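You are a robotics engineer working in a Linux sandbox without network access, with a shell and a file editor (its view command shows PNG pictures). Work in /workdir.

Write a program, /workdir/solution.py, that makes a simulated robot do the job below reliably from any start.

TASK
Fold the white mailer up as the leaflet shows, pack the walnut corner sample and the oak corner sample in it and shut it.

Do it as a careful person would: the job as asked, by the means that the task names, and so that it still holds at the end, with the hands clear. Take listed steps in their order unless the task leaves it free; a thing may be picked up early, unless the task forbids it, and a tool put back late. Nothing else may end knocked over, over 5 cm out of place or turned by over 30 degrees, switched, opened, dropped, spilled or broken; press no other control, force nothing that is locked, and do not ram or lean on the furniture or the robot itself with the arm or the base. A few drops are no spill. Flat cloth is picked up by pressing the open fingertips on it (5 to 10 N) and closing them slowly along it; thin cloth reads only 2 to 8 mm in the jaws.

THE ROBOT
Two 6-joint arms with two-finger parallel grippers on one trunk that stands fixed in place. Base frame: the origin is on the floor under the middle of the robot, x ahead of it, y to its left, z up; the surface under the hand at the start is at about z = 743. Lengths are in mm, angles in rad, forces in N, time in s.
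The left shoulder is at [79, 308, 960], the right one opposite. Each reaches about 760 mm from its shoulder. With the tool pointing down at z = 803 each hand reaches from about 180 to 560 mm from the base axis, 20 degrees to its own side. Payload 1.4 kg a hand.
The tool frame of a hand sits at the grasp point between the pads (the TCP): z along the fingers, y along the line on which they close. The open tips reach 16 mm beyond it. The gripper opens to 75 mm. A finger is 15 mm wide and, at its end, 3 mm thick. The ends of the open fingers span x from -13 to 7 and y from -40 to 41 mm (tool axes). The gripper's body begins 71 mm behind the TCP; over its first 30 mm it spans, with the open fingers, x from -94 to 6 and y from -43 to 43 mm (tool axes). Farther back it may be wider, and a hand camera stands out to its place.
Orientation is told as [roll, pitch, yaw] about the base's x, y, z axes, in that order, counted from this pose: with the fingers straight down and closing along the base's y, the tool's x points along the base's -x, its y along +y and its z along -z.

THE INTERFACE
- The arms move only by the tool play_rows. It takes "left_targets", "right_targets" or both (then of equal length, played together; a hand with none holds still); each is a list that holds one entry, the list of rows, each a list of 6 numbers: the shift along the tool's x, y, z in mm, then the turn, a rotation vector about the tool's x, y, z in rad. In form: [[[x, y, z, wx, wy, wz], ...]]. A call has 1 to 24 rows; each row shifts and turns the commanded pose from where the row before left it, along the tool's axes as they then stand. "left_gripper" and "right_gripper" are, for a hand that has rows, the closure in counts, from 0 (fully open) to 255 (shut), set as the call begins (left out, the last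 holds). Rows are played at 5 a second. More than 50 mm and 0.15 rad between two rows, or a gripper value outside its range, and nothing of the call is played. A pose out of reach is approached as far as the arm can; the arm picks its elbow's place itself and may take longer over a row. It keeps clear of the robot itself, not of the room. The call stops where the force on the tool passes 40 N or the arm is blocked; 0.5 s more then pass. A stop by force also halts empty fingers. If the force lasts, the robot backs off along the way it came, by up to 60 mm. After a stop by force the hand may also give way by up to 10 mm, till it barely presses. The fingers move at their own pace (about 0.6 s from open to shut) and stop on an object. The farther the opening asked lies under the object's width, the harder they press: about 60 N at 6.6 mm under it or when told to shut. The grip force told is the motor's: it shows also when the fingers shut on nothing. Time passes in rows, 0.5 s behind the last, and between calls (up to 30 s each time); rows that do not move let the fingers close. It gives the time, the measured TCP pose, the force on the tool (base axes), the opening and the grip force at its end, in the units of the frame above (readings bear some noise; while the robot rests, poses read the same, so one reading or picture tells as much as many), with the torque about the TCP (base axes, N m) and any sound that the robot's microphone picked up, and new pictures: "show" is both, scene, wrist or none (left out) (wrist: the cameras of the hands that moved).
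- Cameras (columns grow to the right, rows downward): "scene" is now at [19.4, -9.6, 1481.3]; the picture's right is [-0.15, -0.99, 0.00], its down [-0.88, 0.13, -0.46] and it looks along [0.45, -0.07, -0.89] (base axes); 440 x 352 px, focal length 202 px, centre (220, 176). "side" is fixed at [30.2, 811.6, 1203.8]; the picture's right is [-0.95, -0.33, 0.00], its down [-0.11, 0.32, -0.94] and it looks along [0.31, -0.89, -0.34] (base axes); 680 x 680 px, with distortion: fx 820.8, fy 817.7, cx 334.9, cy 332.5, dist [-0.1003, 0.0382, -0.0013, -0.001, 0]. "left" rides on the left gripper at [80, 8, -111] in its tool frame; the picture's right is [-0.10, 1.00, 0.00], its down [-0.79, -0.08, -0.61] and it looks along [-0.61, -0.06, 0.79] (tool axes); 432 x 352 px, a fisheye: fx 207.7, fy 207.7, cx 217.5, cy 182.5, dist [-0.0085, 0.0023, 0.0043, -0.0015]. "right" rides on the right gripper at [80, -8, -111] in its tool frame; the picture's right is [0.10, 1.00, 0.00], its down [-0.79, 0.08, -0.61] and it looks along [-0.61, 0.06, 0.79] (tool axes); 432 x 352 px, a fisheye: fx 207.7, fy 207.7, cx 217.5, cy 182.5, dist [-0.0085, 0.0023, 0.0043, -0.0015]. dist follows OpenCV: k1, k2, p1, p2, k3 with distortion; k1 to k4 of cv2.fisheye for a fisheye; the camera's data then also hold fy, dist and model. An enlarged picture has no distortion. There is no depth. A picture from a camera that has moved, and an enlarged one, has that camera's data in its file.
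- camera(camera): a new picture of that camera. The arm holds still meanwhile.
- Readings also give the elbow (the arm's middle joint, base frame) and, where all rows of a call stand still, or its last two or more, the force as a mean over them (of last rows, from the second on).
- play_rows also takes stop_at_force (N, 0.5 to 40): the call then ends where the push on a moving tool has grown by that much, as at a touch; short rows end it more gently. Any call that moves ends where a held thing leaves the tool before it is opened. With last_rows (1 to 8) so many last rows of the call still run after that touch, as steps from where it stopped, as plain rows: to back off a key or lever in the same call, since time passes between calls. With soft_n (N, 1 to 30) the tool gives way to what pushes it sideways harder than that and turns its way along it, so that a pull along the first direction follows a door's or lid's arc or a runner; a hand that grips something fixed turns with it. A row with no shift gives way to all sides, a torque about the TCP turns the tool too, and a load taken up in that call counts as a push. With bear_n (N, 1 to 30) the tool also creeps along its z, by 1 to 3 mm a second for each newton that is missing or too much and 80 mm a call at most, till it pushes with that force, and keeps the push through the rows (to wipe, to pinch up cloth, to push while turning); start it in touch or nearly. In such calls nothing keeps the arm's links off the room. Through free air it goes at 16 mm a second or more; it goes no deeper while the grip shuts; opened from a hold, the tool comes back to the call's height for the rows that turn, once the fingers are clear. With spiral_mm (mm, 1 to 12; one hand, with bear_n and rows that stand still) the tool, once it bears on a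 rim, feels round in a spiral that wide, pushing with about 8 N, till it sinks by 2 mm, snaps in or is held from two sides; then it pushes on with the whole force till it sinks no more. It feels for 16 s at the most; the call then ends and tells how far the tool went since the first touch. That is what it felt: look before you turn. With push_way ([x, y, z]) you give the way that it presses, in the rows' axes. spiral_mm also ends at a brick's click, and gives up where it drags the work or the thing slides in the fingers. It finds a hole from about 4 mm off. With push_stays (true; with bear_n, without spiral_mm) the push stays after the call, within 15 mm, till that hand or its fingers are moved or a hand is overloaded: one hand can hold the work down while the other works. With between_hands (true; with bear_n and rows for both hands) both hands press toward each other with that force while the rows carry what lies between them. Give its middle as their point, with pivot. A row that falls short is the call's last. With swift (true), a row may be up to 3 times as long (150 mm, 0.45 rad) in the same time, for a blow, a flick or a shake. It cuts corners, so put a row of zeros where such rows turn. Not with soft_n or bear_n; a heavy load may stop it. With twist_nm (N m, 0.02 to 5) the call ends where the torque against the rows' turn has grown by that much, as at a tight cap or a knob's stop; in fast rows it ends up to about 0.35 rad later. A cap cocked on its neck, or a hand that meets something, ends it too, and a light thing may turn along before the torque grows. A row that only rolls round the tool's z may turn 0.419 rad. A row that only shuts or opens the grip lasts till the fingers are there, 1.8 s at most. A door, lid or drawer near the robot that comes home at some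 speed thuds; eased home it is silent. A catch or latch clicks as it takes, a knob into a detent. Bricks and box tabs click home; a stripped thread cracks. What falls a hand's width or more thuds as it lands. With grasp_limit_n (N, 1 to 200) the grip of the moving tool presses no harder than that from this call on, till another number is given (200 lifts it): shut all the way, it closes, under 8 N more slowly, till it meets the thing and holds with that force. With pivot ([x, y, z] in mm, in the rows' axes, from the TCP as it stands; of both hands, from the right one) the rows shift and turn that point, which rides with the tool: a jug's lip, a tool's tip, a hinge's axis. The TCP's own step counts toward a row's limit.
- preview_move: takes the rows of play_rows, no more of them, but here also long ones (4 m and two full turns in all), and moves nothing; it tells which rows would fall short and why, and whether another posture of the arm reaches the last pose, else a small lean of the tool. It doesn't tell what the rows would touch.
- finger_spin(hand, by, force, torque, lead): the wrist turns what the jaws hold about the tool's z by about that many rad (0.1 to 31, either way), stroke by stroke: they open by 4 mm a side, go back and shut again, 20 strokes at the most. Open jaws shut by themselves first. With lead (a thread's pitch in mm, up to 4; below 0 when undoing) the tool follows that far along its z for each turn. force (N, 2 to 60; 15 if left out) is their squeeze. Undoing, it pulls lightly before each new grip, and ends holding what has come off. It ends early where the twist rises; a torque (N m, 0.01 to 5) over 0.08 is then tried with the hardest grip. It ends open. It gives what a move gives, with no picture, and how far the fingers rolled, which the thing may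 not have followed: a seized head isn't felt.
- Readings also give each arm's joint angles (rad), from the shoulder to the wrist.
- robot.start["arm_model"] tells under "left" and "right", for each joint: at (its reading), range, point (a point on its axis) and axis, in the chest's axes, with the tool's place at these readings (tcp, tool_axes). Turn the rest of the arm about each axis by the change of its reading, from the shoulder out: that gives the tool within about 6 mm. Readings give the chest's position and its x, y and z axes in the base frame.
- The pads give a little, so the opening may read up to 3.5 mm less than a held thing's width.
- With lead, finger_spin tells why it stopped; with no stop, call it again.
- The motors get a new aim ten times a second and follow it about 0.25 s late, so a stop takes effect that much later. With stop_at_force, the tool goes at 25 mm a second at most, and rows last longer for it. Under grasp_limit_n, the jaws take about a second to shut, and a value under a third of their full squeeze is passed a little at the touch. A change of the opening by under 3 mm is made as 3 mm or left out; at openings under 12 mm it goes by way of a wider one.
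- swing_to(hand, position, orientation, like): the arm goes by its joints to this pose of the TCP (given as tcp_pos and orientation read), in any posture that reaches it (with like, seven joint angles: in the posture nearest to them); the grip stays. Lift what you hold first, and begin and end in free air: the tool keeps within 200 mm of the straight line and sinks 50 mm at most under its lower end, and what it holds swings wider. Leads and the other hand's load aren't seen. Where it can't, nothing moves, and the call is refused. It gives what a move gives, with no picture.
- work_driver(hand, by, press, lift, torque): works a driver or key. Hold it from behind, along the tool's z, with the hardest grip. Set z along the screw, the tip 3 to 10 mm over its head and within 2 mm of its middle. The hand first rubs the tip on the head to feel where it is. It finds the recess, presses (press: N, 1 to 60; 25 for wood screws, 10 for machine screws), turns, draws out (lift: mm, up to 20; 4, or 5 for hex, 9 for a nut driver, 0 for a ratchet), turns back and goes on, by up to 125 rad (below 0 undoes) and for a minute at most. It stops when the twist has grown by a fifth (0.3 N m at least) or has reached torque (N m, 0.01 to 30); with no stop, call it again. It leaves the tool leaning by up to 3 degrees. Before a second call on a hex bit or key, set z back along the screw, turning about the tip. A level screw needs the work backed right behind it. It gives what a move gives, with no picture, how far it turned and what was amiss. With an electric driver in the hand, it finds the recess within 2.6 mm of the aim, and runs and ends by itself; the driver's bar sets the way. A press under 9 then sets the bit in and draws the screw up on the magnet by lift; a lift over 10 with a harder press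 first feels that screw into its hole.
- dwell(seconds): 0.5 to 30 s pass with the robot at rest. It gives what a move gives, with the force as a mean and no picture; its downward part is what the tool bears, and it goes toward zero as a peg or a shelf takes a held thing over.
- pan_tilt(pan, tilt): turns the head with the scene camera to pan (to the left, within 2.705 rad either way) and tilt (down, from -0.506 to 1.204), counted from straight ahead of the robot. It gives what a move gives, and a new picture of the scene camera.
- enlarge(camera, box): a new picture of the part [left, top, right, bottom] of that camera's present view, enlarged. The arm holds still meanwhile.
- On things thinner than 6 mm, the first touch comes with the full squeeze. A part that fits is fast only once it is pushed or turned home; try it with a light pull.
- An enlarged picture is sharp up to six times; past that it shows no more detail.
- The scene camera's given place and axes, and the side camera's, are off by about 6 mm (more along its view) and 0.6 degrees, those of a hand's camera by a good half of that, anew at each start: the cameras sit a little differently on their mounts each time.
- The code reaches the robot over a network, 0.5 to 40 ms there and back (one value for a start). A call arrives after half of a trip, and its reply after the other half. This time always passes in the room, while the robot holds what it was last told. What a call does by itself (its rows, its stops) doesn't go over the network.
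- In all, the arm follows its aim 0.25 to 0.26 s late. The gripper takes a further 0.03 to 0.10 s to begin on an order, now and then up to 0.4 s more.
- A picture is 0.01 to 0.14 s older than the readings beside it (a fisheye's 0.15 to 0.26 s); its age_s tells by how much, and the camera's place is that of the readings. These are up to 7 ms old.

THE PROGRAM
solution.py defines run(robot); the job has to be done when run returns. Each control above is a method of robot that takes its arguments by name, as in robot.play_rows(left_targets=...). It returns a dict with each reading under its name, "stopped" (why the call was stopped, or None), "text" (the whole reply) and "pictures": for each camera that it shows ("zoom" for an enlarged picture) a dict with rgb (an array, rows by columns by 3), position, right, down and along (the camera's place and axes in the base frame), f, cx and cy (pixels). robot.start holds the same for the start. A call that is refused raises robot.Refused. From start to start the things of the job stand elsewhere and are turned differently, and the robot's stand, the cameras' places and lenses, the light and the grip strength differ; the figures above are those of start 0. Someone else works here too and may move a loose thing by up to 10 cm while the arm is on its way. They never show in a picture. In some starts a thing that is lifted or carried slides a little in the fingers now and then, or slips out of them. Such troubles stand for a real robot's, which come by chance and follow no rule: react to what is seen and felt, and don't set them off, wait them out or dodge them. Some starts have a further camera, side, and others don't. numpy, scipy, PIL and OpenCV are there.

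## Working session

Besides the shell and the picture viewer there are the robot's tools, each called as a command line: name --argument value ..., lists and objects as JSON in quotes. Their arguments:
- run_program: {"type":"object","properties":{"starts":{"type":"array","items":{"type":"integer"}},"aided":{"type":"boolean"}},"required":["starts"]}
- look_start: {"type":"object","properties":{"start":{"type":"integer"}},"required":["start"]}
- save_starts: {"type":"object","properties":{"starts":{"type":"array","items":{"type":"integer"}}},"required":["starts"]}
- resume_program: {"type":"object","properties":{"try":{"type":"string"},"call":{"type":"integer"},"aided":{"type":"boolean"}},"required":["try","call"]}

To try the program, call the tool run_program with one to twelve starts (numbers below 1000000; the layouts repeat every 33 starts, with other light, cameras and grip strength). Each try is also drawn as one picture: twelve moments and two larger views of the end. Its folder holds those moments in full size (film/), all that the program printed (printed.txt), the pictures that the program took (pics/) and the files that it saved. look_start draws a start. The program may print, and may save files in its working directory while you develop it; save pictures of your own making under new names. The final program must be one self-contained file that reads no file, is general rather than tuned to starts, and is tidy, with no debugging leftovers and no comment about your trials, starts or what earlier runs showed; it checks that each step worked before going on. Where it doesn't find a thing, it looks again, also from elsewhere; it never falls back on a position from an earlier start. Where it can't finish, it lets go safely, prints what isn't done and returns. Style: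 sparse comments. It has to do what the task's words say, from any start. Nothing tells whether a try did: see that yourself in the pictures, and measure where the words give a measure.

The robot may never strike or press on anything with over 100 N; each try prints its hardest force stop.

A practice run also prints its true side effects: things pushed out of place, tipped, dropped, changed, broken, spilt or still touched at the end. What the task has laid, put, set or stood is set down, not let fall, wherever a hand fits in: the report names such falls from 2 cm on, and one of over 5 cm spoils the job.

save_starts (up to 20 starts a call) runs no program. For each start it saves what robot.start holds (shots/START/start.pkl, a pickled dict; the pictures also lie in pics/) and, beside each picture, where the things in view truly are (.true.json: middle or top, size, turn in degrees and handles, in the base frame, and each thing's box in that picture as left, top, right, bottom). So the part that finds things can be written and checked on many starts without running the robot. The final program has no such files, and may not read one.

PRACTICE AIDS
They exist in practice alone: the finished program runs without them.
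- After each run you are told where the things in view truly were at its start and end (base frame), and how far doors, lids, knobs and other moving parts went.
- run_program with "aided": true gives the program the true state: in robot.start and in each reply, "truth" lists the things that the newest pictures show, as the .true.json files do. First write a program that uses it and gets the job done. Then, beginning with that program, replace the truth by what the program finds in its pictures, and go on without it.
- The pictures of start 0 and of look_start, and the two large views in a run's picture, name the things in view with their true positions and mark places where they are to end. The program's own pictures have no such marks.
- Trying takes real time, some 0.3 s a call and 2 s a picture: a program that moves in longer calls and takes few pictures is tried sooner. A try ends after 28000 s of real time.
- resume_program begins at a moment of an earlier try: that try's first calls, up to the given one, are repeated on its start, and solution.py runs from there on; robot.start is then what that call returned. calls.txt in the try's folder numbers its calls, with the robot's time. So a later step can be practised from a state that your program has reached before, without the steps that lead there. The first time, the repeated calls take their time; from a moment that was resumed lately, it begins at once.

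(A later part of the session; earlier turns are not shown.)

run_program --starts '[507,508,509,510,511,512,513,514,515,516,517,518]'

```text
start 507: the program ran to its end; ended at 1210 s after 729 calls; force stops 0; side effects: none; picture: runs/200_start507/film.png
truly, at the start (base frame, mm): white mailer middle [361.0, -45.0, 746.0], turned -99.0 degrees; walnut corner sample middle [703.0, 227.0, 754.0], turned 133.0 degrees; white mailer inside top [365.0, -45.0, 747.0], turned -99.0 degrees; oak corner sample middle [362.0, -364.0, 754.0], turned -70.0 degrees; white mailer right wall top middle [333.0, -217.0, 746.0], turned to -0.0 degrees (shut 90.0, open 0.0); white mailer right outer wall middle [339.0, -183.0, 746.0], turned to 0.0 degrees (shut 90.0, open 0.0); white mailer right inner wall middle [328.0, -251.0, 746.0], turned to -0.0 degrees (shut 90.0, open 0.0); white mailer right back ear middle [435.0, -193.0, 746.0], turned to 0.0 degrees (shut 90.0, open 0.0); white mailer right front ear middle [244.0, -162.0, 746.0], turned to -0.0 degrees (shut 90.0, open 0.0); packing work board middle [459.0, -162.0, 740.0], turned -99.0 degrees; white mailer back wall middle [458.0, -60.0, 746.0], turned to 0.0 degrees (shut 90.0, open 0.0); white mailer front wall middle [265.0, -29.0, 746.0], turned to 0.0 degrees (shut 90.0, open 0.0); white mailer right lid wing middle [535.0, -195.0, 746.0], turned to 0.0 degrees (shut 90.0, open 0.0); white mailer lid middle [553.0, -76.0, 746.0], turned to -0.0 degrees (shut 90.0, open 0.0); white mailer left inner wall middle [395.0, 162.0, 746.0], turned to -0.0 degrees (shut 90.0, open 0.0); shirt mount middle [507.0, 641.0, 743.0], turned -99.0 degrees
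truly, at the end (base frame, mm): white mailer middle [394.0, -4.0, 746.0], turned -94.0 degrees; walnut corner sample middle [397.0, 19.0, 757.0], turned 174.0 degrees; white mailer inside top [398.0, -4.0, 747.0], turned -94.0 degrees; oak corner sample middle [395.0, -23.0, 757.0], turned -4.0 degrees; mailer leaflet middle [576.0, -490.0, 877.0], turned -99.0 degrees; white mailer left wall top middle [401.0, 101.0, 808.0], turned to 92.7 degrees (shut 90.0, open 0.0); white mailer left front ear middle [364.0, 104.0, 776.0], turned to 89.6 degrees (shut 90.0, open 0.0); white mailer left outer wall middle [401.0, 105.0, 777.0], turned to 89.6 degrees (shut 90.0, open 0.0); white mailer left inner wall middle [401.0, 98.0, 777.0], turned to 86.7 degrees (shut 90.0, open 0.0); white mailer left lid wing middle [401.0, 94.0, 783.0], turned to 89.1 degrees (shut 90.0, open 0.0); shirt mount middle [507.0, 641.0, 743.0], turned -99.0 degrees; white mailer left back ear middle [437.0, 99.0, 776.0], turned to 89.6 degrees (shut 90.0, open 0.0); white mailer right wall top middle [386.0, -108.0, 808.0], turned to 92.8 degrees (shut 90.0, open 0.0); white mailer right front ear middle [349.0, -106.0, 776.0], turned to 89.6 degrees (shut 90.0, open 0.0); white mailer right outer wall middle [386.0, -112.0, 777.0], turned to 89.6 degrees (shut 90.0, open 0.0); white mailer right inner wall middle [387.0, -105.0, 777.0], turned to 86.6 degrees (shut 90.0, open 0.0)
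truly, parts that move: white mailer right wall top turns from 90 (shut) to 0 (open) degrees: -0 at the start, -0.3 to 99.2 on the way, 92.8 at the end; white mailer right outer wall turns from 90 (shut) to 0 (open) degrees: 0 at the start, -0.1 to 90.5 on the way, 89.6 at the end; white mailer right inner wall turns from 90 (shut) to 0 (open) degrees: -0 at the start, -0 to 109.8 on the way, 86.6 at the end; white mailer right back ear turns from 90 (shut) to 0 (open) degrees: 0 at the start, -8.6 to 170.4 on the way, 89.6 at the end; white mailer right front ear turns from 90 (shut) to 0 (open) degrees: -0 at the start, -8.2 to 148.3 on the way, 89.6 at the end; white mailer back wall turns from 90 (shut) to 0 (open) degrees: 0 at the start, -0.1 to 91.6 on the way, 90.6 at the end; white mailer front wall turns from 90 (shut) to 0 (open) degrees: 0 at the start, 0 to 138.8 on the way, 89.2 at the end; white mailer right lid wing turns from 90 (shut) to 0 (open) degrees: 0 at the start, -1.4 to 172 on the way, 90.8 at the end
The mailer is folded up and shut, with both samples in it.

start 508: the program ran to its end; ended at 1251 s after 751 calls; force stops 1, the hardest at 40 N; side effects: none; picture: runs/200_start508/film.png
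truly, at the start (base frame, mm): white mailer middle [356.0, -58.0, 749.0], turned -87.0 degrees; walnut corner sample middle [615.0, 225.0, 758.0], turned 23.0 degrees; white mailer inside top [360.0, -58.0, 751.0], turned -87.0 degrees; oak corner sample middle [417.0, -401.0, 758.0], turned -123.0 degrees; shirt mount middle [350.0, 597.0, 747.0], turned -87.0 degrees; white mailer right inner wall middle [369.0, -267.0, 749.0], turned to -0.0 degrees (shut 90.0, open 0.0); white mailer left inner wall middle [344.0, 151.0, 749.0], turned to -0.0 degrees (shut 90.0, open 0.0); white mailer right wall top middle [367.0, -233.0, 749.0], turned to -0.0 degrees (shut 90.0, open 0.0); white mailer right front ear middle [268.0, -198.0, 749.0], turned to -0.0 degrees (shut 90.0, open 0.0); white mailer left wall top middle [346.0, 117.0, 749.0], turned to -0.0 degrees (shut 90.0, open 0.0); white mailer right outer wall middle [365.0, -198.0, 749.0], turned to 0.0 degrees (shut 90.0, open 0.0); white mailer left outer wall middle [348.0, 82.0, 749.0], turned to 0.0 degrees (shut 90.0, open 0.0); white mailer left front ear middle [252.0, 71.0, 749.0], turned to -0.0 degrees (shut 90.0, open 0.0)
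truly, at the end (base frame, mm): white mailer middle [399.0, 5.0, 749.0], turned -88.0 degrees; walnut corner sample middle [405.0, -18.0, 761.0], turned 92.0 degrees; white mailer inside top [403.0, 5.0, 751.0], turned -88.0 degrees; oak corner sample middle [406.0, 27.0, 761.0], turned -88.0 degrees; shirt mount middle [350.0, 597.0, 747.0], turned -87.0 degrees; white mailer left wall top middle [394.0, 110.0, 812.0], turned to 92.9 degrees (shut 90.0, open 0.0); white mailer left front ear middle [357.0, 108.0, 780.0], turned to 89.6 degrees (shut 90.0, open 0.0); white mailer left outer wall middle [394.0, 113.0, 781.0], turned to 89.6 degrees (shut 90.0, open 0.0); white mailer left inner wall middle [394.0, 106.0, 781.0], turned to 86.5 degrees (shut 90.0, open 0.0); white mailer left lid wing middle [395.0, 101.0, 786.0], turned to 91.6 degrees (shut 90.0, open 0.0); white mailer left back ear middle [430.0, 111.0, 779.0], turned to 89.6 degrees (shut 90.0, open 0.0); mailer leaflet middle [664.0, -445.0, 881.0], turned -87.0 degrees
truly, parts that move: white mailer right inner wall turns from 90 (shut) to 0 (open) degrees: -0 at the start, -0.1 to 111.5 on the way, 86.7 at the end; white mailer left inner wall turns from 90 (shut) to 0 (open) degrees: -0 at the start, -0 to 116.3 on the way, 86.5 at the end; white mailer right wall top turns from 90 (shut) to 0 (open) degrees: -0 at the start, -0 to 99.5 on the way, 92.6 at the end; white mailer right front ear turns from 90 (shut) to 0 (open) degrees: -0 at the start, -6.4 to 159.1 on the way, 89.6 at the end; white mailer left wall top turns from 90 (shut) to 0 (open) degrees: -0 at the start, -0 to 98.1 on the way, 92.9 at the end; white mailer right outer wall turns from 90 (shut) to 0 (open) degrees: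 0 at the start, -0.1 to 90.5 on the way, 89.6 at the end; white mailer left outer wall turns from 90 (shut) to 0 (open) degrees: 0 at the start, -0.1 to 90.4 on the way, 89.6 at the end; white mailer left front ear turns from 90 (shut) to 0 (open) degrees: -0 at the start, -6.4 to 110.3 on the way, 89.6 at the end
The mailer is folded up and shut, with both samples in it.

start 509: the program ran to its end; ended at 1304 s after 824 calls; force stops 0; side effects: none; picture: runs/200_start509/film.png
truly, at the start (base frame, mm): white mailer middle [509.0, -100.0, 754.0], turned 137.0 degrees; walnut corner sample middle [743.0, 106.0, 762.0], turned -171.0 degrees; white mailer inside top [507.0, -103.0, 755.0], turned 137.0 degrees; oak corner sample middle [358.0, -462.0, 762.0], turned 102.0 degrees; white mailer lid middle [376.0, -241.0, 754.0], turned to 0.0 degrees (shut 90.0, open 0.0); white mailer right lid wing middle [287.0, -159.0, 754.0], turned to 0.0 degrees (shut 90.0, open 0.0); white mailer tuck flap middle [312.0, -308.0, 754.0], turned to -0.0 degrees (shut 90.0, open 0.0); white mailer back wall middle [442.0, -171.0, 754.0], turned to -0.0 degrees (shut 90.0, open 0.0); white mailer right back ear middle [345.0, -77.0, 754.0], turned to 0.0 degrees (shut 90.0, open 0.0); packing work board middle [481.0, -242.0, 748.0], turned -101.0 degrees; white mailer left lid wing middle [462.0, -325.0, 754.0], turned to 0.0 degrees (shut 90.0, open 0.0); white mailer left back ear middle [541.0, -263.0, 754.0], turned to 0.0 degrees (shut 90.0, open 0.0); white mailer right outer wall middle [408.0, -3.0, 754.0], turned to 0.0 degrees (shut 90.0, open 0.0); white mailer right wall top middle [382.0, 20.0, 754.0], turned to -0.0 degrees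 (shut 90.0, open 0.0); white mailer right inner wall middle [357.0, 44.0, 754.0], turned to -0.0 degrees (shut 90.0, open 0.0); shirt mount middle [561.0, 552.0, 751.0], turned -103.0 degrees
truly, at the end (base frame, mm): white mailer middle [401.0, -3.0, 754.0], turned -93.0 degrees; walnut corner sample middle [770.0, 171.0, 762.0], turned -169.0 degrees; white mailer inside top [405.0, -3.0, 755.0], turned -93.0 degrees; oak corner sample middle [406.0, -24.0, 765.0], turned 87.0 degrees; white mailer left wall top middle [407.0, 102.0, 816.0], turned to 92.6 degrees (shut 90.0, open 0.0); white mailer left lid wing middle [453.0, 91.0, 884.0], turned to 91.1 degrees (shut 90.0, open 0.0); white mailer left front ear middle [370.0, 104.0, 784.0], turned to 89.6 degrees (shut 90.0, open 0.0); white mailer left outer wall middle [407.0, 105.0, 785.0], turned to 89.6 degrees (shut 90.0, open 0.0); mailer leaflet middle [588.0, -574.0, 885.0], turned -101.0 degrees; white mailer left inner wall middle [407.0, 98.0, 785.0], turned to 86.7 degrees (shut 90.0, open 0.0); white mailer left back ear middle [444.0, 100.0, 784.0], turned to 89.6 degrees (shut 90.0, open 0.0); shirt mount middle [561.0, 552.0, 751.0], turned -103.0 degrees
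truly, parts that move: white mailer lid turns from 90 (shut) to 0 (open) degrees: 0 at the start, -6.1 to 12.5 on the way, -1.3 at the end; white mailer right lid wing turns from 90 (shut) to 0 (open) degrees: 0 at the start, 0 to 172 on the way, 91.3 at the end; white mailer tuck flap turns from 90 (shut) to 0 (open) degrees: -0 at the start, -0 to 0.1 on the way, 0.1 at the end; white mailer back wall turns from 90 (shut) to 0 (open) degrees: -0 at the start, -0 to 91.1 on the way, 89.1 at the end; white mailer right back ear turns from 90 (shut) to 0 (open) degrees: 0 at the start, -9.8 to 164.4 on the way, 89.6 at the end; white mailer left lid wing turns from 90 (shut) to 0 (open) degrees: 0 at the start, -10.9 to 172 on the way, 91.1 at the end; white mailer left back ear turns from 90 (shut) to 0 (open) degrees: 0 at the start, -9.8 to 133.7 on the way, 89.6 at the end; white mailer right outer wall turns from 90 (shut) to 0 (open) degrees: 0 at the start, -0.1 to 90.4 on the way, 89.6 at the end
Stopped: could not pack the samples. Not done: packing the samples; shutting the mailer

start 510: the program ran to its end; ended at 1241 s after 716 calls; force stops 0; side effects: none; picture: runs/200_start510/film.png
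truly, at the start (base frame, mm): white mailer middle [369.0, 23.0, 744.0], turned -88.0 degrees; walnut corner sample middle [553.0, 374.0, 752.0], turned -133.0 degrees; white mailer inside top [373.0, 23.0, 745.0], turned -88.0 degrees; oak corner sample middle [461.0, -356.0, 752.0], turned 8.0 degrees; white mailer right front ear middle [278.0, -116.0, 744.0], turned to -0.0 degrees (shut 90.0, open 0.0); white mailer right outer wall middle [375.0, -117.0, 744.0], turned to 0.0 degrees (shut 90.0, open 0.0); white mailer right wall top middle [376.0, -152.0, 744.0], turned to -0.0 degrees (shut 90.0, open 0.0); white mailer right inner wall middle [377.0, -186.0, 744.0], turned to -0.0 degrees (shut 90.0, open 0.0); white mailer front wall middle [271.0, 19.0, 744.0], turned to 0.0 degrees (shut 90.0, open 0.0); white mailer left front ear middle [267.0, 154.0, 744.0], turned to -0.0 degrees (shut 90.0, open 0.0); white mailer left outer wall middle [363.0, 163.0, 744.0], turned to 0.0 degrees (shut 90.0, open 0.0); white mailer left wall top middle [362.0, 198.0, 744.0], turned to -0.0 degrees (shut 90.0, open 0.0); white mailer left inner wall middle [360.0, 232.0, 744.0], turned to -0.0 degrees (shut 90.0, open 0.0); white mailer right back ear middle [471.0, -108.0, 744.0], turned to 0.0 degrees (shut 90.0, open 0.0); packing work board middle [488.0, -72.0, 738.0], turned -88.0 degrees; white mailer left back ear middle [460.0, 162.0, 744.0], turned to 0.0 degrees (shut 90.0, open 0.0)
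truly, at the end (base frame, mm): white mailer middle [418.0, -3.0, 744.0], turned -90.0 degrees; walnut corner sample middle [423.0, 20.0, 755.0], turned -179.0 degrees; white mailer inside top [422.0, -3.0, 745.0], turned -90.0 degrees; oak corner sample middle [419.0, -25.0, 755.0], turned 1.0 degrees; shirt mount middle [381.0, 673.0, 741.0], turned -87.0 degrees; white mailer right wall top middle [418.0, -108.0, 807.0], turned to 92.2 degrees (shut 90.0, open 0.0); white mailer right front ear middle [381.0, -108.0, 775.0], turned to 89.6 degrees (shut 90.0, open 0.0); white mailer right outer wall middle [418.0, -112.0, 776.0], turned to 89.6 degrees (shut 90.0, open 0.0); white mailer right inner wall middle [418.0, -105.0, 776.0], turned to 87.1 degrees (shut 90.0, open 0.0); white mailer right lid wing middle [418.0, -100.0, 781.0], turned to 91.0 degrees (shut 90.0, open 0.0); white mailer right back ear middle [454.0, -109.0, 774.0], turned to 89.6 degrees (shut 90.0, open 0.0); mailer leaflet middle [669.0, -370.0, 875.0], turned -88.0 degrees; white mailer left wall top middle [419.0, 102.0, 807.0], turned to 92.1 degrees (shut 90.0, open 0.0); white mailer left front ear middle [382.0, 102.0, 775.0], turned to 89.6 degrees (shut 90.0, open 0.0); white mailer left outer wall middle [419.0, 105.0, 776.0], turned to 89.6 degrees (shut 90.0, open 0.0); white mailer left inner wall middle [419.0, 98.0, 776.0], turned to 87.2 degrees (shut 90.0, open 0.0)
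truly, parts that move: white mailer right front ear turns from 90 (shut) to 0 (open) degrees: -0 at the start, -4.7 to 155.5 on the way, 89.6 at the end; white mailer right outer wall turns from 90 (shut) to 0 (open) degrees: 0 at the start, -0.1 to 90.5 on the way, 89.6 at the end; white mailer right wall top turns from 90 (shut) to 0 (open) degrees: -0 at the start, -0.1 to 99.6 on the way, 92.2 at the end; white mailer right inner wall turns from 90 (shut) to 0 (open) degrees: -0 at the start, -0 to 114.2 on the way, 87.1 at the end; white mailer front wall turns from 90 (shut) to 0 (open) degrees: 0 at the start, 0 to 137 on the way, 89.2 at the end; white mailer left front ear turns from 90 (shut) to 0 (open) degrees: -0 at the start, -4.7 to 110.8 on the way, 89.6 at the end; white mailer left outer wall turns from 90 (shut) to 0 (open) degrees: 0 at the start, -0.1 to 90.5 on the way, 89.6 at the end; white mailer left wall top turns from 90 (shut) to 0 (open) degrees: -0 at the start, -0.4 to 98.5 on the way, 92.1 at the end
The mailer is folded up and shut, with both samples in it.

start 511: the program ran to its end; ended at 1268 s after 735 calls; force stops 0; side effects: none; picture: runs/200_start511/film.png
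truly, at the start (base frame, mm): white mailer middle [332.0, 10.0, 743.0], turned -74.0 degrees; walnut corner sample middle [512.0, 373.0, 751.0], turned 2.0 degrees; white mailer inside top [336.0, 11.0, 744.0], turned -74.0 degrees; oak corner sample middle [510.0, -295.0, 751.0], turned 146.0 degrees; white mailer left back ear middle [388.0, 166.0, 743.0], turned to 0.0 degrees (shut 90.0, open 0.0); white mailer right front ear middle [276.0, -147.0, 743.0], turned to -0.0 degrees (shut 90.0, open 0.0); white mailer right outer wall middle [371.0, -125.0, 743.0], turned to 0.0 degrees (shut 90.0, open 0.0); white mailer left outer wall middle [293.0, 144.0, 743.0], turned to 0.0 degrees (shut 90.0, open 0.0); white mailer left wall top middle [284.0, 178.0, 743.0], turned to -0.0 degrees (shut 90.0, open 0.0); white mailer right wall top middle [380.0, -158.0, 743.0], turned to -0.0 degrees (shut 90.0, open 0.0); white mailer left inner wall middle [274.0, 211.0, 743.0], turned to -0.0 degrees (shut 90.0, open 0.0); white mailer front wall middle [238.0, -17.0, 743.0], turned to 0.0 degrees (shut 90.0, open 0.0); white mailer right inner wall middle [390.0, -191.0, 743.0], turned to -0.0 degrees (shut 90.0, open 0.0); white mailer left lid wing middle [487.0, 180.0, 743.0], turned to 0.0 degrees (shut 90.0, open 0.0); white mailer back wall middle [426.0, 37.0, 743.0], turned to 0.0 degrees (shut 90.0, open 0.0); white mailer right back ear middle [462.0, -93.0, 743.0], turned to 0.0 degrees (shut 90.0, open 0.0)
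truly, at the end (base frame, mm): white mailer middle [408.0, 54.0, 743.0], turned -85.0 degrees; walnut corner sample middle [413.0, 32.0, 754.0], turned 7.0 degrees; white mailer inside top [412.0, 54.0, 744.0], turned -85.0 degrees; oak corner sample middle [413.0, 75.0, 754.0], turned -174.0 degrees; shirt mount middle [196.0, 695.0, 740.0], turned -78.0 degrees; white mailer left wall top middle [398.0, 159.0, 806.0], turned to 92.4 degrees (shut 90.0, open 0.0); white mailer left front ear middle [361.0, 155.0, 773.0], turned to 89.6 degrees (shut 90.0, open 0.0); white mailer left outer wall middle [398.0, 162.0, 774.0], turned to 89.6 degrees (shut 90.0, open 0.0); white mailer left inner wall middle [398.0, 155.0, 774.0], turned to 86.9 degrees (shut 90.0, open 0.0); white mailer left lid wing middle [399.0, 150.0, 780.0], turned to 90.7 degrees (shut 90.0, open 0.0); white mailer left back ear middle [434.0, 162.0, 773.0], turned to 89.6 degrees (shut 90.0, open 0.0)
truly, parts that move: white mailer left back ear turns from 90 (shut) to 0 (open) degrees: 0 at the start, -8.6 to 133.5 on the way, 89.6 at the end; white mailer right front ear turns from 90 (shut) to 0 (open) degrees: -0 at the start, -6.9 to 164.4 on the way, 89.6 at the end; white mailer right outer wall turns from 90 (shut) to 0 (open) degrees: 0 at the start, -0.1 to 90.5 on the way, 89.6 at the end; white mailer left outer wall turns from 90 (shut) to 0 (open) degrees: 0 at the start, -0.1 to 90.5 on the way, 89.6 at the end; white mailer left wall top turns from 90 (shut) to 0 (open) degrees: -0 at the start, -0.4 to 98.4 on the way, 92.4 at the end; white mailer right wall top turns from 90 (shut) to 0 (open) degrees: -0 at the start, -0 to 99.3 on the way, 92.5 at the end; white mailer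 left inner wall turns from 90 (shut) to 0 (open) degrees: -0 at the start, -0 to 118.3 on the way, 86.9 at the end; white mailer front wall turns from 90 (shut) to 0 (open) degrees: 0 at the start, 0 to 138.2 on the way, 89.2 at the end
The mailer is folded up and shut, with both samples in it.

start 512: the program ran to its end; ended at 1255 s after 748 calls; force stops 0; side effects: none; picture: runs/200_start512/film.png
truly, at the start (base frame, mm): white mailer middle [315.0, -117.0, 749.0], turned -98.0 degrees; walnut corner sample middle [472.0, 144.0, 758.0], turned 0.0 degrees; white mailer inside top [319.0, -118.0, 751.0], turned -98.0 degrees; oak corner sample middle [357.0, -484.0, 758.0], turned -166.0 degrees; white mailer right wall top middle [291.0, -290.0, 749.0], turned to -0.0 degrees (shut 90.0, open 0.0); white mailer right outer wall middle [296.0, -256.0, 749.0], turned to 0.0 degrees (shut 90.0, open 0.0); white mailer right inner wall middle [286.0, -324.0, 749.0], turned to -0.0 degrees (shut 90.0, open 0.0); white mailer right front ear middle [201.0, -237.0, 749.0], turned to -0.0 degrees (shut 90.0, open 0.0); white mailer right back ear middle [392.0, -264.0, 749.0], turned to 0.0 degrees (shut 90.0, open 0.0); shirt mount middle [455.0, 550.0, 747.0], turned -99.0 degrees; packing work board middle [415.0, -232.0, 743.0], turned -98.0 degrees; white mailer front wall middle [218.0, -104.0, 749.0], turned to 0.0 degrees (shut 90.0, open 0.0); white mailer back wall middle [412.0, -131.0, 749.0], turned to 0.0 degrees (shut 90.0, open 0.0); white mailer right lid wing middle [493.0, -264.0, 749.0], turned to 0.0 degrees (shut 90.0, open 0.0); white mailer left inner wall middle [344.0, 90.0, 749.0], turned to -0.0 degrees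 (shut 90.0, open 0.0); white mailer lid middle [508.0, -144.0, 749.0], turned to -0.0 degrees (shut 90.0, open 0.0)
truly, at the end (base frame, mm): white mailer middle [365.0, -41.0, 749.0], turned -93.0 degrees; walnut corner sample middle [378.0, -63.0, 761.0], turned 87.0 degrees; white mailer inside top [369.0, -41.0, 751.0], turned -93.0 degrees; oak corner sample middle [372.0, -22.0, 761.0], turned -92.0 degrees; mailer leaflet middle [542.0, -555.0, 881.0], turned -99.0 degrees; shirt mount middle [455.0, 550.0, 747.0], turned -99.0 degrees; white mailer left wall top middle [371.0, 65.0, 812.0], turned to 92.4 degrees (shut 90.0, open 0.0); white mailer left front ear middle [334.0, 66.0, 780.0], turned to 89.6 degrees (shut 90.0, open 0.0); white mailer left outer wall middle [371.0, 68.0, 781.0], turned to 89.6 degrees (shut 90.0, open 0.0); white mailer left inner wall middle [371.0, 61.0, 781.0], turned to 87.0 degrees (shut 90.0, open 0.0); white mailer left lid wing middle [371.0, 56.0, 786.0], turned to 90.1 degrees (shut 90.0, open 0.0); packing work board middle [416.0, -232.0, 743.0], turned -98.0 degrees; white mailer left back ear middle [407.0, 63.0, 779.0], turned to 89.6 degrees (shut 90.0, open 0.0); white mailer right wall top middle [360.0, -146.0, 812.0], turned to 89.6 degrees (shut 90.0, open 0.0); white mailer right front ear middle [323.0, -144.0, 780.0], turned to 89.6 degrees (shut 90.0, open 0.0); white mailer right outer wall middle [360.0, -149.0, 781.0], turned to 89.6 degrees (shut 90.0, open 0.0)
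truly, parts that move: white mailer right wall top turns from 90 (shut) to 0 (open) degrees: -0 at the start, -0.4 to 98.7 on the way, 89.6 at the end; white mailer right outer wall turns from 90 (shut) to 0 (open) degrees: 0 at the start, -0.1 to 90.5 on the way, 89.6 at the end; white mailer right inner wall turns from 90 (shut) to 0 (open) degrees: -0 at the start, -0 to 108.1 on the way, 89.7 at the end; white mailer right front ear turns from 90 (shut) to 0 (open) degrees: -0 at the start, -5.5 to 153.2 on the way, 89.6 at the end; white mailer right back ear turns from 90 (shut) to 0 (open) degrees: 0 at the start, -7.7 to 166.4 on the way, 89.6 at the end; white mailer front wall turns from 90 (shut) to 0 (open) degrees: 0 at the start, 0 to 137.5 on the way, 89.2 at the end; white mailer back wall turns from 90 (shut) to 0 (open) degrees: 0 at the start, 0 to 91.2 on the way, 90.6 at the end; white mailer right lid wing turns from 90 (shut) to 0 (open) degrees: 0 at the start, 0 to 172 on the way, 89.8 at the end
The mailer is folded up and shut, with both samples in it.

start 513: the program ran to its end; ended at 1237 s after 731 calls; force stops 1, the hardest at 40 N; side effects: none; picture: runs/200_start513/film.png
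truly, at the start (base frame, mm): white mailer middle [309.0, -37.0, 754.0], turned -85.0 degrees; walnut corner sample middle [477.0, 228.0, 763.0], turned -160.0 degrees; white mailer inside top [313.0, -37.0, 756.0], turned -85.0 degrees; oak corner sample middle [371.0, -387.0, 763.0], turned -81.0 degrees; white mailer right wall top middle [324.0, -211.0, 754.0], turned to -0.0 degrees (shut 90.0, open 0.0); white mailer right outer wall middle [321.0, -177.0, 754.0], turned to 0.0 degrees (shut 90.0, open 0.0); white mailer right inner wall middle [327.0, -245.0, 754.0], turned to -0.0 degrees (shut 90.0, open 0.0); white mailer right back ear middle [417.0, -163.0, 754.0], turned to 0.0 degrees (shut 90.0, open 0.0); white mailer right front ear middle [224.0, -179.0, 754.0], turned to -0.0 degrees (shut 90.0, open 0.0); packing work board middle [432.0, -127.0, 748.0], turned -85.0 degrees; white mailer right lid wing middle [514.0, -141.0, 754.0], turned to 0.0 degrees (shut 90.0, open 0.0); white mailer back wall middle [407.0, -29.0, 754.0], turned to 0.0 degrees (shut 90.0, open 0.0); white mailer front wall middle [212.0, -45.0, 754.0], turned to 0.0 degrees (shut 90.0, open 0.0); shirt mount middle [314.0, 668.0, 752.0], turned -89.0 degrees; white mailer lid middle [503.0, -21.0, 754.0], turned to -0.0 degrees (shut 90.0, open 0.0); white mailer left inner wall middle [292.0, 171.0, 754.0], turned to -0.0 degrees (shut 90.0, open 0.0)
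truly, at the end (base frame, mm): white mailer middle [386.0, -8.0, 754.0], turned -90.0 degrees; walnut corner sample middle [389.0, 12.0, 766.0], turned 179.0 degrees; white mailer inside top [390.0, -8.0, 756.0], turned -90.0 degrees; oak corner sample middle [388.0, -29.0, 766.0], turned 0.0 degrees; shirt mount middle [314.0, 668.0, 752.0], turned -89.0 degrees; white mailer left wall top middle [386.0, 97.0, 817.0], turned to 92.6 degrees (shut 90.0, open 0.0); white mailer left front ear middle [349.0, 97.0, 785.0], turned to 89.6 degrees (shut 90.0, open 0.0); white mailer left outer wall middle [386.0, 101.0, 786.0], turned to 89.6 degrees (shut 90.0, open 0.0); white mailer left inner wall middle [386.0, 93.0, 786.0], turned to 86.7 degrees (shut 90.0, open 0.0); white mailer left lid wing middle [386.0, 89.0, 792.0], turned to 89.5 degrees (shut 90.0, open 0.0); white mailer left back ear middle [422.0, 97.0, 784.0], turned to 89.6 degrees (shut 90.0, open 0.0); mailer leaflet middle [626.0, -417.0, 886.0], turned -85.0 degrees; white mailer right wall top middle [385.0, -113.0, 817.0], turned to 92.3 degrees (shut 90.0, open 0.0); white mailer right front ear middle [348.0, -113.0, 785.0], turned to 89.6 degrees (shut 90.0, open 0.0); white mailer right outer wall middle [385.0, -116.0, 786.0], turned to 89.6 degrees (shut 90.0, open 0.0); white mailer right inner wall middle [385.0, -109.0, 786.0], turned to 87.0 degrees (shut 90.0, open 0.0)
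truly, parts that move: white mailer right wall top turns from 90 (shut) to 0 (open) degrees: -0 at the start, -0.1 to 98.6 on the way, 92.3 at the end; white mailer right outer wall turns from 90 (shut) to 0 (open) degrees: 0 at the start, -0.1 to 90.4 on the way, 89.6 at the end; white mailer right inner wall turns from 90 (shut) to 0 (open) degrees: -0 at the start, -0 to 112.4 on the way, 87 at the end; white mailer right back ear turns from 90 (shut) to 0 (open) degrees: 0 at the start, -7.8 to 164.3 on the way, 89.6 at the end; white mailer right front ear turns from 90 (shut) to 0 (open) degrees: -0 at the start, -8 to 156 on the way, 89.6 at the end; white mailer right lid wing turns from 90 (shut) to 0 (open) degrees: 0 at the start, 0 to 172 on the way, 91.7 at the end; white mailer back wall turns from 90 (shut) to 0 (open) degrees: 0 at the start, 0 to 91.2 on the way, 90.6 at the end; white mailer front wall turns from 90 (shut) to 0 (open) degrees: 0 at the start, 0 to 138.7 on the way, 89.2 at the end
The mailer is folded up and shut, with both samples in it.

start 514: the program ran to its end; ended at 1308 s after 759 calls; force stops 0; side effects: none; picture: runs/200_start514/film.png
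truly, at the start (base frame, mm): white mailer middle [346.0, 83.0, 758.0], turned -81.0 degrees; walnut corner sample middle [447.0, 436.0, 766.0], turned 119.0 degrees; white mailer inside top [350.0, 84.0, 759.0], turned -81.0 degrees; oak corner sample middle [484.0, -266.0, 766.0], turned -152.0 degrees; white mailer left outer wall middle [324.0, 221.0, 758.0], turned to 0.0 degrees (shut 90.0, open 0.0); white mailer left front ear middle [229.0, 201.0, 758.0], turned to -0.0 degrees (shut 90.0, open 0.0); white mailer left wall top middle [318.0, 256.0, 758.0], turned to -0.0 degrees (shut 90.0, open 0.0); white mailer right front ear middle [272.0, -65.0, 758.0], turned to -0.0 degrees (shut 90.0, open 0.0); white mailer left inner wall middle [313.0, 290.0, 758.0], turned to -0.0 degrees (shut 90.0, open 0.0); white mailer front wall middle [250.0, 67.0, 758.0], turned to 0.0 degrees (shut 90.0, open 0.0); white mailer left back ear middle [420.0, 232.0, 758.0], turned to 0.0 degrees (shut 90.0, open 0.0); white mailer right outer wall middle [369.0, -55.0, 758.0], turned to 0.0 degrees (shut 90.0, open 0.0); white mailer right wall top middle [374.0, -90.0, 758.0], turned to -0.0 degrees (shut 90.0, open 0.0); white mailer right inner wall middle [380.0, -123.0, 758.0], turned to -0.0 degrees (shut 90.0, open 0.0); white mailer back wall middle [443.0, 99.0, 758.0], turned to 0.0 degrees (shut 90.0, open 0.0); white mailer right back ear middle [463.0, -35.0, 758.0], turned to 0.0 degrees (shut 90.0, open 0.0)
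truly, at the end (base frame, mm): white mailer middle [404.0, 87.0, 758.0], turned -83.0 degrees; walnut corner sample middle [406.0, 52.0, 769.0], turned 10.0 degrees; white mailer inside top [408.0, 87.0, 759.0], turned -83.0 degrees; oak corner sample middle [425.0, 101.0, 769.0], turned -172.0 degrees; shirt mount middle [249.0, 733.0, 755.0], turned -83.0 degrees; white mailer left wall top middle [390.0, 191.0, 821.0], turned to 92.7 degrees (shut 90.0, open 0.0); white mailer left front ear middle [353.0, 186.0, 789.0], turned to 89.6 degrees (shut 90.0, open 0.0); white mailer left outer wall middle [390.0, 194.0, 790.0], turned to 89.6 degrees (shut 90.0, open 0.0); white mailer left inner wall middle [390.0, 187.0, 790.0], turned to 86.6 degrees (shut 90.0, open 0.0); white mailer left lid wing middle [391.0, 182.0, 795.0], turned to 91.2 degrees (shut 90.0, open 0.0); white mailer left back ear middle [426.0, 195.0, 788.0], turned to 89.6 degrees (shut 90.0, open 0.0); white mailer right front ear middle [380.0, -22.0, 789.0], turned to 89.6 degrees (shut 90.0, open 0.0); white mailer right wall top middle [417.0, -18.0, 821.0], turned to 91.8 degrees (shut 90.0, open 0.0); white mailer right outer wall middle [418.0, -21.0, 790.0], turned to 89.6 degrees (shut 90.0, open 0.0); white mailer right inner wall middle [417.0, -14.0, 790.0], turned to 87.6 degrees (shut 90.0, open 0.0)
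truly, parts that move: white mailer left outer wall turns from 90 (shut) to 0 (open) degrees: 0 at the start, -0.1 to 90.5 on the way, 89.6 at the end; white mailer left front ear turns from 90 (shut) to 0 (open) degrees: -0 at the start, -6.1 to 111.6 on the way, 89.6 at the end; white mailer left wall top turns from 90 (shut) to 0 (open) degrees: -0 at the start, -0.2 to 98.5 on the way, 92.7 at the end; white mailer right front ear turns from 90 (shut) to 0 (open) degrees: -0 at the start, -6.1 to 148.7 on the way, 89.6 at the end; white mailer left inner wall turns from 90 (shut) to 0 (open) degrees: -0 at the start, -0.1 to 113.3 on the way, 86.6 at the end; white mailer front wall turns from 90 (shut) to 0 (open) degrees: 0 at the start, 0 to 137.8 on the way, 89.2 at the end; white mailer left back ear turns from 90 (shut) to 0 (open) degrees: 0 at the start, -11.9 to 132.3 on the way, 89.6 at the end; white mailer right outer wall turns from 90 (shut) to 0 (open) degrees: 0 at the start, -0.1 to 90.4 on the way, 89.6 at the end
The mailer is folded up and shut, with both samples in it.

start 515: the program ran to its end; ended at 1111 s after 658 calls; force stops 0; side effects: none; picture: runs/200_start515/film.png
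truly, at the start (base frame, mm): white mailer middle [378.0, -17.0, 752.0], turned -86.0 degrees; walnut corner sample middle [611.0, 223.0, 760.0], turned 110.0 degrees; white mailer inside top [382.0, -17.0, 753.0], turned -86.0 degrees; oak corner sample middle [515.0, -260.0, 760.0], turned -2.0 degrees; white mailer right front ear middle [290.0, -158.0, 752.0], turned to -0.0 degrees (shut 90.0, open 0.0); white mailer right outer wall middle [387.0, -157.0, 752.0], turned to 0.0 degrees (shut 90.0, open 0.0); white mailer front wall middle [280.0, -23.0, 752.0], turned to 0.0 degrees (shut 90.0, open 0.0); white mailer right wall top middle [389.0, -191.0, 752.0], turned to -0.0 degrees (shut 90.0, open 0.0); white mailer right inner wall middle [391.0, -226.0, 752.0], turned to -0.0 degrees (shut 90.0, open 0.0); white mailer right back ear middle [483.0, -145.0, 752.0], turned to 0.0 degrees (shut 90.0, open 0.0); packing work board middle [499.0, -109.0, 746.0], turned -86.0 degrees; white mailer back wall middle [476.0, -10.0, 752.0], turned to 0.0 degrees (shut 90.0, open 0.0); white mailer left front ear middle [272.0, 111.0, 752.0], turned to -0.0 degrees (shut 90.0, open 0.0); white mailer left outer wall middle [368.0, 123.0, 752.0], turned to 0.0 degrees (shut 90.0, open 0.0); white mailer right lid wing middle [581.0, -124.0, 752.0], turned to 0.0 degrees (shut 90.0, open 0.0); white mailer left wall top middle [366.0, 158.0, 752.0], turned to -0.0 degrees (shut 90.0, open 0.0)
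truly, at the end (base frame, mm): white mailer middle [398.0, -22.0, 752.0], turned -88.0 degrees; walnut corner sample middle [404.0, -43.0, 763.0], turned 92.0 degrees; white mailer inside top [402.0, -22.0, 753.0], turned -88.0 degrees; oak corner sample middle [402.0, -1.0, 763.0], turned -88.0 degrees; shirt mount middle [365.0, 701.0, 749.0], turned -87.0 degrees; white mailer right wall top middle [400.0, -127.0, 815.0], turned to 92.8 degrees (shut 90.0, open 0.0); white mailer right front ear middle [363.0, -128.0, 782.0], turned to 89.6 degrees (shut 90.0, open 0.0); white mailer right outer wall middle [400.0, -130.0, 784.0], turned to 89.6 degrees (shut 90.0, open 0.0); white mailer left wall top middle [395.0, 83.0, 815.0], turned to 92.3 degrees (shut 90.0, open 0.0); white mailer right inner wall middle [400.0, -123.0, 783.0], turned to 86.5 degrees (shut 90.0, open 0.0); white mailer right lid wing middle [400.0, -119.0, 789.0], turned to 89.1 degrees (shut 90.0, open 0.0); white mailer left front ear middle [358.0, 82.0, 782.0], turned to 89.6 degrees (shut 90.0, open 0.0); white mailer left outer wall middle [395.0, 86.0, 784.0], turned to 89.6 degrees (shut 90.0, open 0.0); white mailer right back ear middle [437.0, -126.0, 782.0], turned to 89.6 degrees (shut 90.0, open 0.0); white mailer left inner wall middle [395.0, 79.0, 783.0], turned to 87.0 degrees (shut 90.0, open 0.0); white mailer left lid wing middle [395.0, 75.0, 789.0], turned to 90.0 degrees (shut 90.0, open 0.0)
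truly, parts that move: white mailer right front ear turns from 90 (shut) to 0 (open) degrees: -0 at the start, -6.4 to 155.6 on the way, 89.6 at the end; white mailer right outer wall turns from 90 (shut) to 0 (open) degrees: 0 at the start, -0.1 to 90.5 on the way, 89.6 at the end; white mailer front wall turns from 90 (shut) to 0 (open) degrees: 0 at the start, 0 to 137.9 on the way, 89.2 at the end; white mailer right wall top turns from 90 (shut) to 0 (open) degrees: -0 at the start, -0.1 to 99.6 on the way, 92.8 at the end; white mailer right inner wall turns from 90 (shut) to 0 (open) degrees: -0 at the start, -0 to 113.3 on the way, 86.5 at the end; white mailer right back ear turns from 90 (shut) to 0 (open) degrees: 0 at the start, -7.1 to 166.4 on the way, 89.6 at the end; white mailer back wall turns from 90 (shut) to 0 (open) degrees: 0 at the start, 0 to 91.2 on the way, 90.6 at the end; white mailer left front ear turns from 90 (shut) to 0 (open) degrees: -0 at the start, -6.4 to 114.8 on the way, 89.6 at the end
The mailer is folded up and shut, with both samples in it.

start 516: the program ran to its end; ended at 1265 s after 735 calls; force stops 0; side effects: none; picture: runs/200_start516/film.png
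truly, at the start (base frame, mm): white mailer middle [437.0, 242.0, 756.0], turned -49.0 degrees; walnut corner sample middle [477.0, 590.0, 764.0], turned 65.0 degrees; white mailer inside top [440.0, 245.0, 757.0], turned -49.0 degrees; oak corner sample middle [615.0, -68.0, 764.0], turned -18.0 degrees; white mailer left inner wall middle [299.0, 399.0, 756.0], turned to -0.0 degrees (shut 90.0, open 0.0); white mailer left wall top middle [322.0, 373.0, 756.0], turned to -0.0 degrees (shut 90.0, open 0.0); shirt mount middle [-1.0, 686.0, 753.0], turned -53.0 degrees; white mailer left outer wall middle [344.0, 347.0, 756.0], turned to 0.0 degrees (shut 90.0, open 0.0); white mailer left front ear middle [275.0, 280.0, 756.0], turned to -0.0 degrees (shut 90.0, open 0.0); white mailer left back ear middle [421.0, 407.0, 756.0], turned to 0.0 degrees (shut 90.0, open 0.0); white mailer left lid wing middle [505.0, 462.0, 756.0], turned to 0.0 degrees (shut 90.0, open 0.0)
truly, at the end (base frame, mm): white mailer middle [394.0, 175.0, 756.0], turned -73.0 degrees; walnut corner sample middle [402.0, 142.0, 767.0], turned 25.0 degrees; white mailer inside top [397.0, 176.0, 757.0], turned -73.0 degrees; oak corner sample middle [381.0, 176.0, 767.0], turned -160.0 degrees; white mailer left wall top middle [363.0, 276.0, 819.0], turned to 92.3 degrees (shut 90.0, open 0.0); white mailer left front ear middle [327.0, 265.0, 786.0], turned to 89.6 degrees (shut 90.0, open 0.0); white mailer left outer wall middle [362.0, 279.0, 787.0], turned to 89.6 degrees (shut 90.0, open 0.0); white mailer left inner wall middle [364.0, 272.0, 787.0], turned to 87.0 degrees (shut 90.0, open 0.0); white mailer left lid wing middle [365.0, 268.0, 793.0], turned to 90.0 degrees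 (shut 90.0, open 0.0); white mailer left back ear middle [397.0, 286.0, 786.0], turned to 89.6 degrees (shut 90.0, open 0.0); shirt mount middle [-1.0, 686.0, 753.0], turned -53.0 degrees; white mailer lid middle [394.0, 175.0, 816.0], turned to 91.5 degrees (shut 90.0, open 0.0); white mailer front wall middle [330.0, 155.0, 787.0], turned to 89.3 degrees (shut 90.0, open 0.0); white mailer tuck flap middle [333.0, 156.0, 786.0], turned to 88.1 degrees (shut 90.0, open 0.0)
truly, parts that move: white mailer left inner wall turns from 90 (shut) to 0 (open) degrees: -0 at the start, -0 to 112.1 on the way, 87 at the end; white mailer left wall top turns from 90 (shut) to 0 (open) degrees: -0 at the start, -0 to 98.9 on the way, 92.3 at the end; white mailer left outer wall turns from 90 (shut) to 0 (open) degrees: 0 at the start, -0.1 to 90.5 on the way, 89.6 at the end; white mailer left front ear turns from 90 (shut) to 0 (open) degrees: -0 at the start, -6.6 to 125.2 on the way, 89.6 at the end; white mailer left back ear turns from 90 (shut) to 0 (open) degrees: 0 at the start, -8.5 to 133 on the way, 89.6 at the end; white mailer left lid wing turns from 90 (shut) to 0 (open) degrees: 0 at the start, -12.1 to 172 on the way, 90 at the end; white mailer back wall turns from 90 (shut) to 0 (open) degrees: -0 at the start, -0 to 91.2 on the way, 90.6 at the end; white mailer front wall turns from 90 (shut) to 0 (open) degrees: 0 at the start, 0 to 138 on the way, 89.3 at the end
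The mailer is folded up and shut, with both samples in it.

start 517: the program ran to its end; ended at 1324 s after 778 calls; force stops 1, the hardest at 40 N; side effects: none; picture: runs/200_start517/film.png
truly, at the start (base frame, mm): white mailer middle [394.0, 32.0, 753.0], turned -81.0 degrees; walnut corner sample middle [514.0, 326.0, 761.0], turned -88.0 degrees; white mailer inside top [398.0, 32.0, 754.0], turned -81.0 degrees; oak corner sample middle [520.0, -260.0, 761.0], turned -50.0 degrees; shirt mount middle [257.0, 686.0, 750.0], turned -78.0 degrees; white mailer left inner wall middle [361.0, 238.0, 753.0], turned to -0.0 degrees (shut 90.0, open 0.0); white mailer left wall top middle [366.0, 204.0, 753.0], turned to -0.0 degrees (shut 90.0, open 0.0); white mailer left front ear middle [277.0, 150.0, 753.0], turned to -0.0 degrees (shut 90.0, open 0.0); white mailer left outer wall middle [372.0, 170.0, 753.0], turned to 0.0 degrees (shut 90.0, open 0.0); white mailer right inner wall middle [427.0, -175.0, 753.0], turned to -0.0 degrees (shut 90.0, open 0.0); white mailer right front ear middle [320.0, -117.0, 753.0], turned to -0.0 degrees (shut 90.0, open 0.0); white mailer right wall top middle [422.0, -141.0, 753.0], turned to -0.0 degrees (shut 90.0, open 0.0); white mailer left back ear middle [468.0, 180.0, 753.0], turned to 0.0 degrees (shut 90.0, open 0.0); white mailer right outer wall middle [416.0, -106.0, 753.0], turned to 0.0 degrees (shut 90.0, open 0.0)
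truly, at the end (base frame, mm): white mailer middle [415.0, 38.0, 753.0], turned -87.0 degrees; walnut corner sample middle [416.0, 61.0, 764.0], turned -178.0 degrees; white mailer inside top [419.0, 38.0, 754.0], turned -87.0 degrees; oak corner sample middle [420.0, 16.0, 764.0], turned 2.0 degrees; shirt mount middle [257.0, 686.0, 750.0], turned -78.0 degrees; white mailer left wall top middle [410.0, 143.0, 816.0], turned to 90.7 degrees (shut 90.0, open 0.0); white mailer left front ear middle [373.0, 141.0, 784.0], turned to 89.6 degrees (shut 90.0, open 0.0); white mailer left outer wall middle [410.0, 146.0, 785.0], turned to 89.6 degrees (shut 90.0, open 0.0); white mailer left inner wall middle [410.0, 139.0, 785.0], turned to 88.6 degrees (shut 90.0, open 0.0); white mailer left lid wing middle [411.0, 135.0, 790.0], turned to 89.5 degrees (shut 90.0, open 0.0); white mailer right front ear middle [383.0, -69.0, 784.0], turned to 89.6 degrees (shut 90.0, open 0.0); white mailer right wall top middle [420.0, -67.0, 816.0], turned to 92.5 degrees (shut 90.0, open 0.0); white mailer left back ear middle [446.0, 144.0, 783.0], turned to 89.6 degrees (shut 90.0, open 0.0); white mailer right outer wall middle [420.0, -71.0, 785.0], turned to 89.6 degrees (shut 90.0, open 0.0); white mailer right inner wall middle [420.0, -64.0, 785.0], turned to 86.8 degrees (shut 90.0, open 0.0); white mailer right lid wing middle [420.0, -59.0, 790.0], turned to 90.1 degrees (shut 90.0, open 0.0)
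truly, parts that move: white mailer left inner wall turns from 90 (shut) to 0 (open) degrees: -0 at the start, -0 to 112.2 on the way, 88.6 at the end; white mailer left wall top turns from 90 (shut) to 0 (open) degrees: -0 at the start, -0 to 98.4 on the way, 90.7 at the end; white mailer left front ear turns from 90 (shut) to 0 (open) degrees: -0 at the start, -7 to 114.9 on the way, 89.6 at the end; white mailer left outer wall turns from 90 (shut) to 0 (open) degrees: 0 at the start, -0.1 to 90.5 on the way, 89.6 at the end; white mailer right inner wall turns from 90 (shut) to 0 (open) degrees: -0 at the start, -0 to 111.8 on the way, 86.8 at the end; white mailer right front ear turns from 90 (shut) to 0 (open) degrees: -0 at the start, -7 to 155 on the way, 89.6 at the end; white mailer right wall top turns from 90 (shut) to 0 (open) degrees: -0 at the start, -0.1 to 98.9 on the way, 92.5 at the end; white mailer left back ear turns from 90 (shut) to 0 (open) degrees: 0 at the start, -10.6 to 133 on the way, 89.6 at the end
The mailer is folded up and shut, with both samples in it.

start 518: the program ran to its end; ended at 1301 s after 773 calls; force stops 0; side effects: none; picture: runs/200_start518/film.png
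truly, at the start (base frame, mm): white mailer middle [437.0, -105.0, 748.0], turned 16.0 degrees; walnut corner sample middle [615.0, 252.0, 757.0], turned -164.0 degrees; white mailer inside top [436.0, -101.0, 750.0], turned 16.0 degrees; oak corner sample middle [455.0, -456.0, 757.0], turned -176.0 degrees; shirt mount middle [370.0, 592.0, 746.0], turned -91.0 degrees; white mailer tuck flap middle [360.0, 172.0, 748.0], turned to -0.0 degrees (shut 90.0, open 0.0); white mailer left front ear middle [333.0, -235.0, 748.0], turned to -0.0 degrees (shut 90.0, open 0.0); white mailer left inner wall middle [235.0, -161.0, 748.0], turned to -0.0 degrees (shut 90.0, open 0.0); white mailer lid middle [385.0, 82.0, 748.0], turned to 0.0 degrees (shut 90.0, open 0.0); white mailer left wall top middle [268.0, -152.0, 748.0], turned to -0.0 degrees (shut 90.0, open 0.0); white mailer left outer wall middle [302.0, -143.0, 748.0], turned to 0.0 degrees (shut 90.0, open 0.0); mailer leaflet middle [632.0, -459.0, 879.0], turned -88.0 degrees; white mailer left lid wing middle [268.0, 51.0, 748.0], turned to 0.0 degrees (shut 90.0, open 0.0); white mailer right lid wing middle [500.0, 116.0, 748.0], turned to 0.0 degrees (shut 90.0, open 0.0); white mailer front wall middle [463.0, -199.0, 748.0], turned to 0.0 degrees (shut 90.0, open 0.0)
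truly, at the end (base frame, mm): white mailer middle [402.0, -6.0, 748.0], turned -94.0 degrees; walnut corner sample middle [399.0, -25.0, 760.0], turned -5.0 degrees; white mailer inside top [406.0, -6.0, 750.0], turned -94.0 degrees; oak corner sample middle [402.0, 17.0, 760.0], turned 175.0 degrees; shirt mount middle [370.0, 592.0, 746.0], turned -91.0 degrees; white mailer left wall top middle [409.0, 99.0, 811.0], turned to 92.3 degrees (shut 90.0, open 0.0); white mailer left front ear middle [373.0, 102.0, 779.0], turned to 89.6 degrees (shut 90.0, open 0.0); white mailer left outer wall middle [410.0, 102.0, 780.0], turned to 89.6 degrees (shut 90.0, open 0.0); white mailer left inner wall middle [409.0, 95.0, 780.0], turned to 87.1 degrees (shut 90.0, open 0.0); white mailer left lid wing middle [409.0, 91.0, 785.0], turned to 89.1 degrees (shut 90.0, open 0.0); white mailer left back ear middle [446.0, 96.0, 778.0], turned to 89.6 degrees (shut 90.0, open 0.0); mailer leaflet middle [632.0, -459.0, 879.0], turned -88.0 degrees
truly, parts that move: white mailer tuck flap turns from 90 (shut) to 0 (open) degrees: -0 at the start, -0.6 to 120.6 on the way, 88 at the end; white mailer left front ear turns from 90 (shut) to 0 (open) degrees: -0 at the start, -5 to 114.2 on the way, 89.6 at the end; white mailer left inner wall turns from 90 (shut) to 0 (open) degrees: -0 at the start, -0 to 113.9 on the way, 87.1 at the end; white mailer lid turns from 90 (shut) to 0 (open) degrees: 0 at the start, -6.2 to 91.5 on the way, 91.5 at the end; white mailer left wall top turns from 90 (shut) to 0 (open) degrees: -0 at the start, -0.4 to 99.1 on the way, 92.3 at the end; white mailer left outer wall turns from 90 (shut) to 0 (open) degrees: 0 at the start, -0.1 to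 90.5 on the way, 89.6 at the end; white mailer left lid wing turns from 90 (shut) to 0 (open) degrees: 0 at the start, -13.4 to 172 on the way, 89.1 at the end; white mailer right lid wing turns from 90 (shut) to 0 (open) degrees: 0 at the start, -1.4 to 172 on the way, 91.5 at the end
The mailer is folded up and shut, with both samples in it.
```

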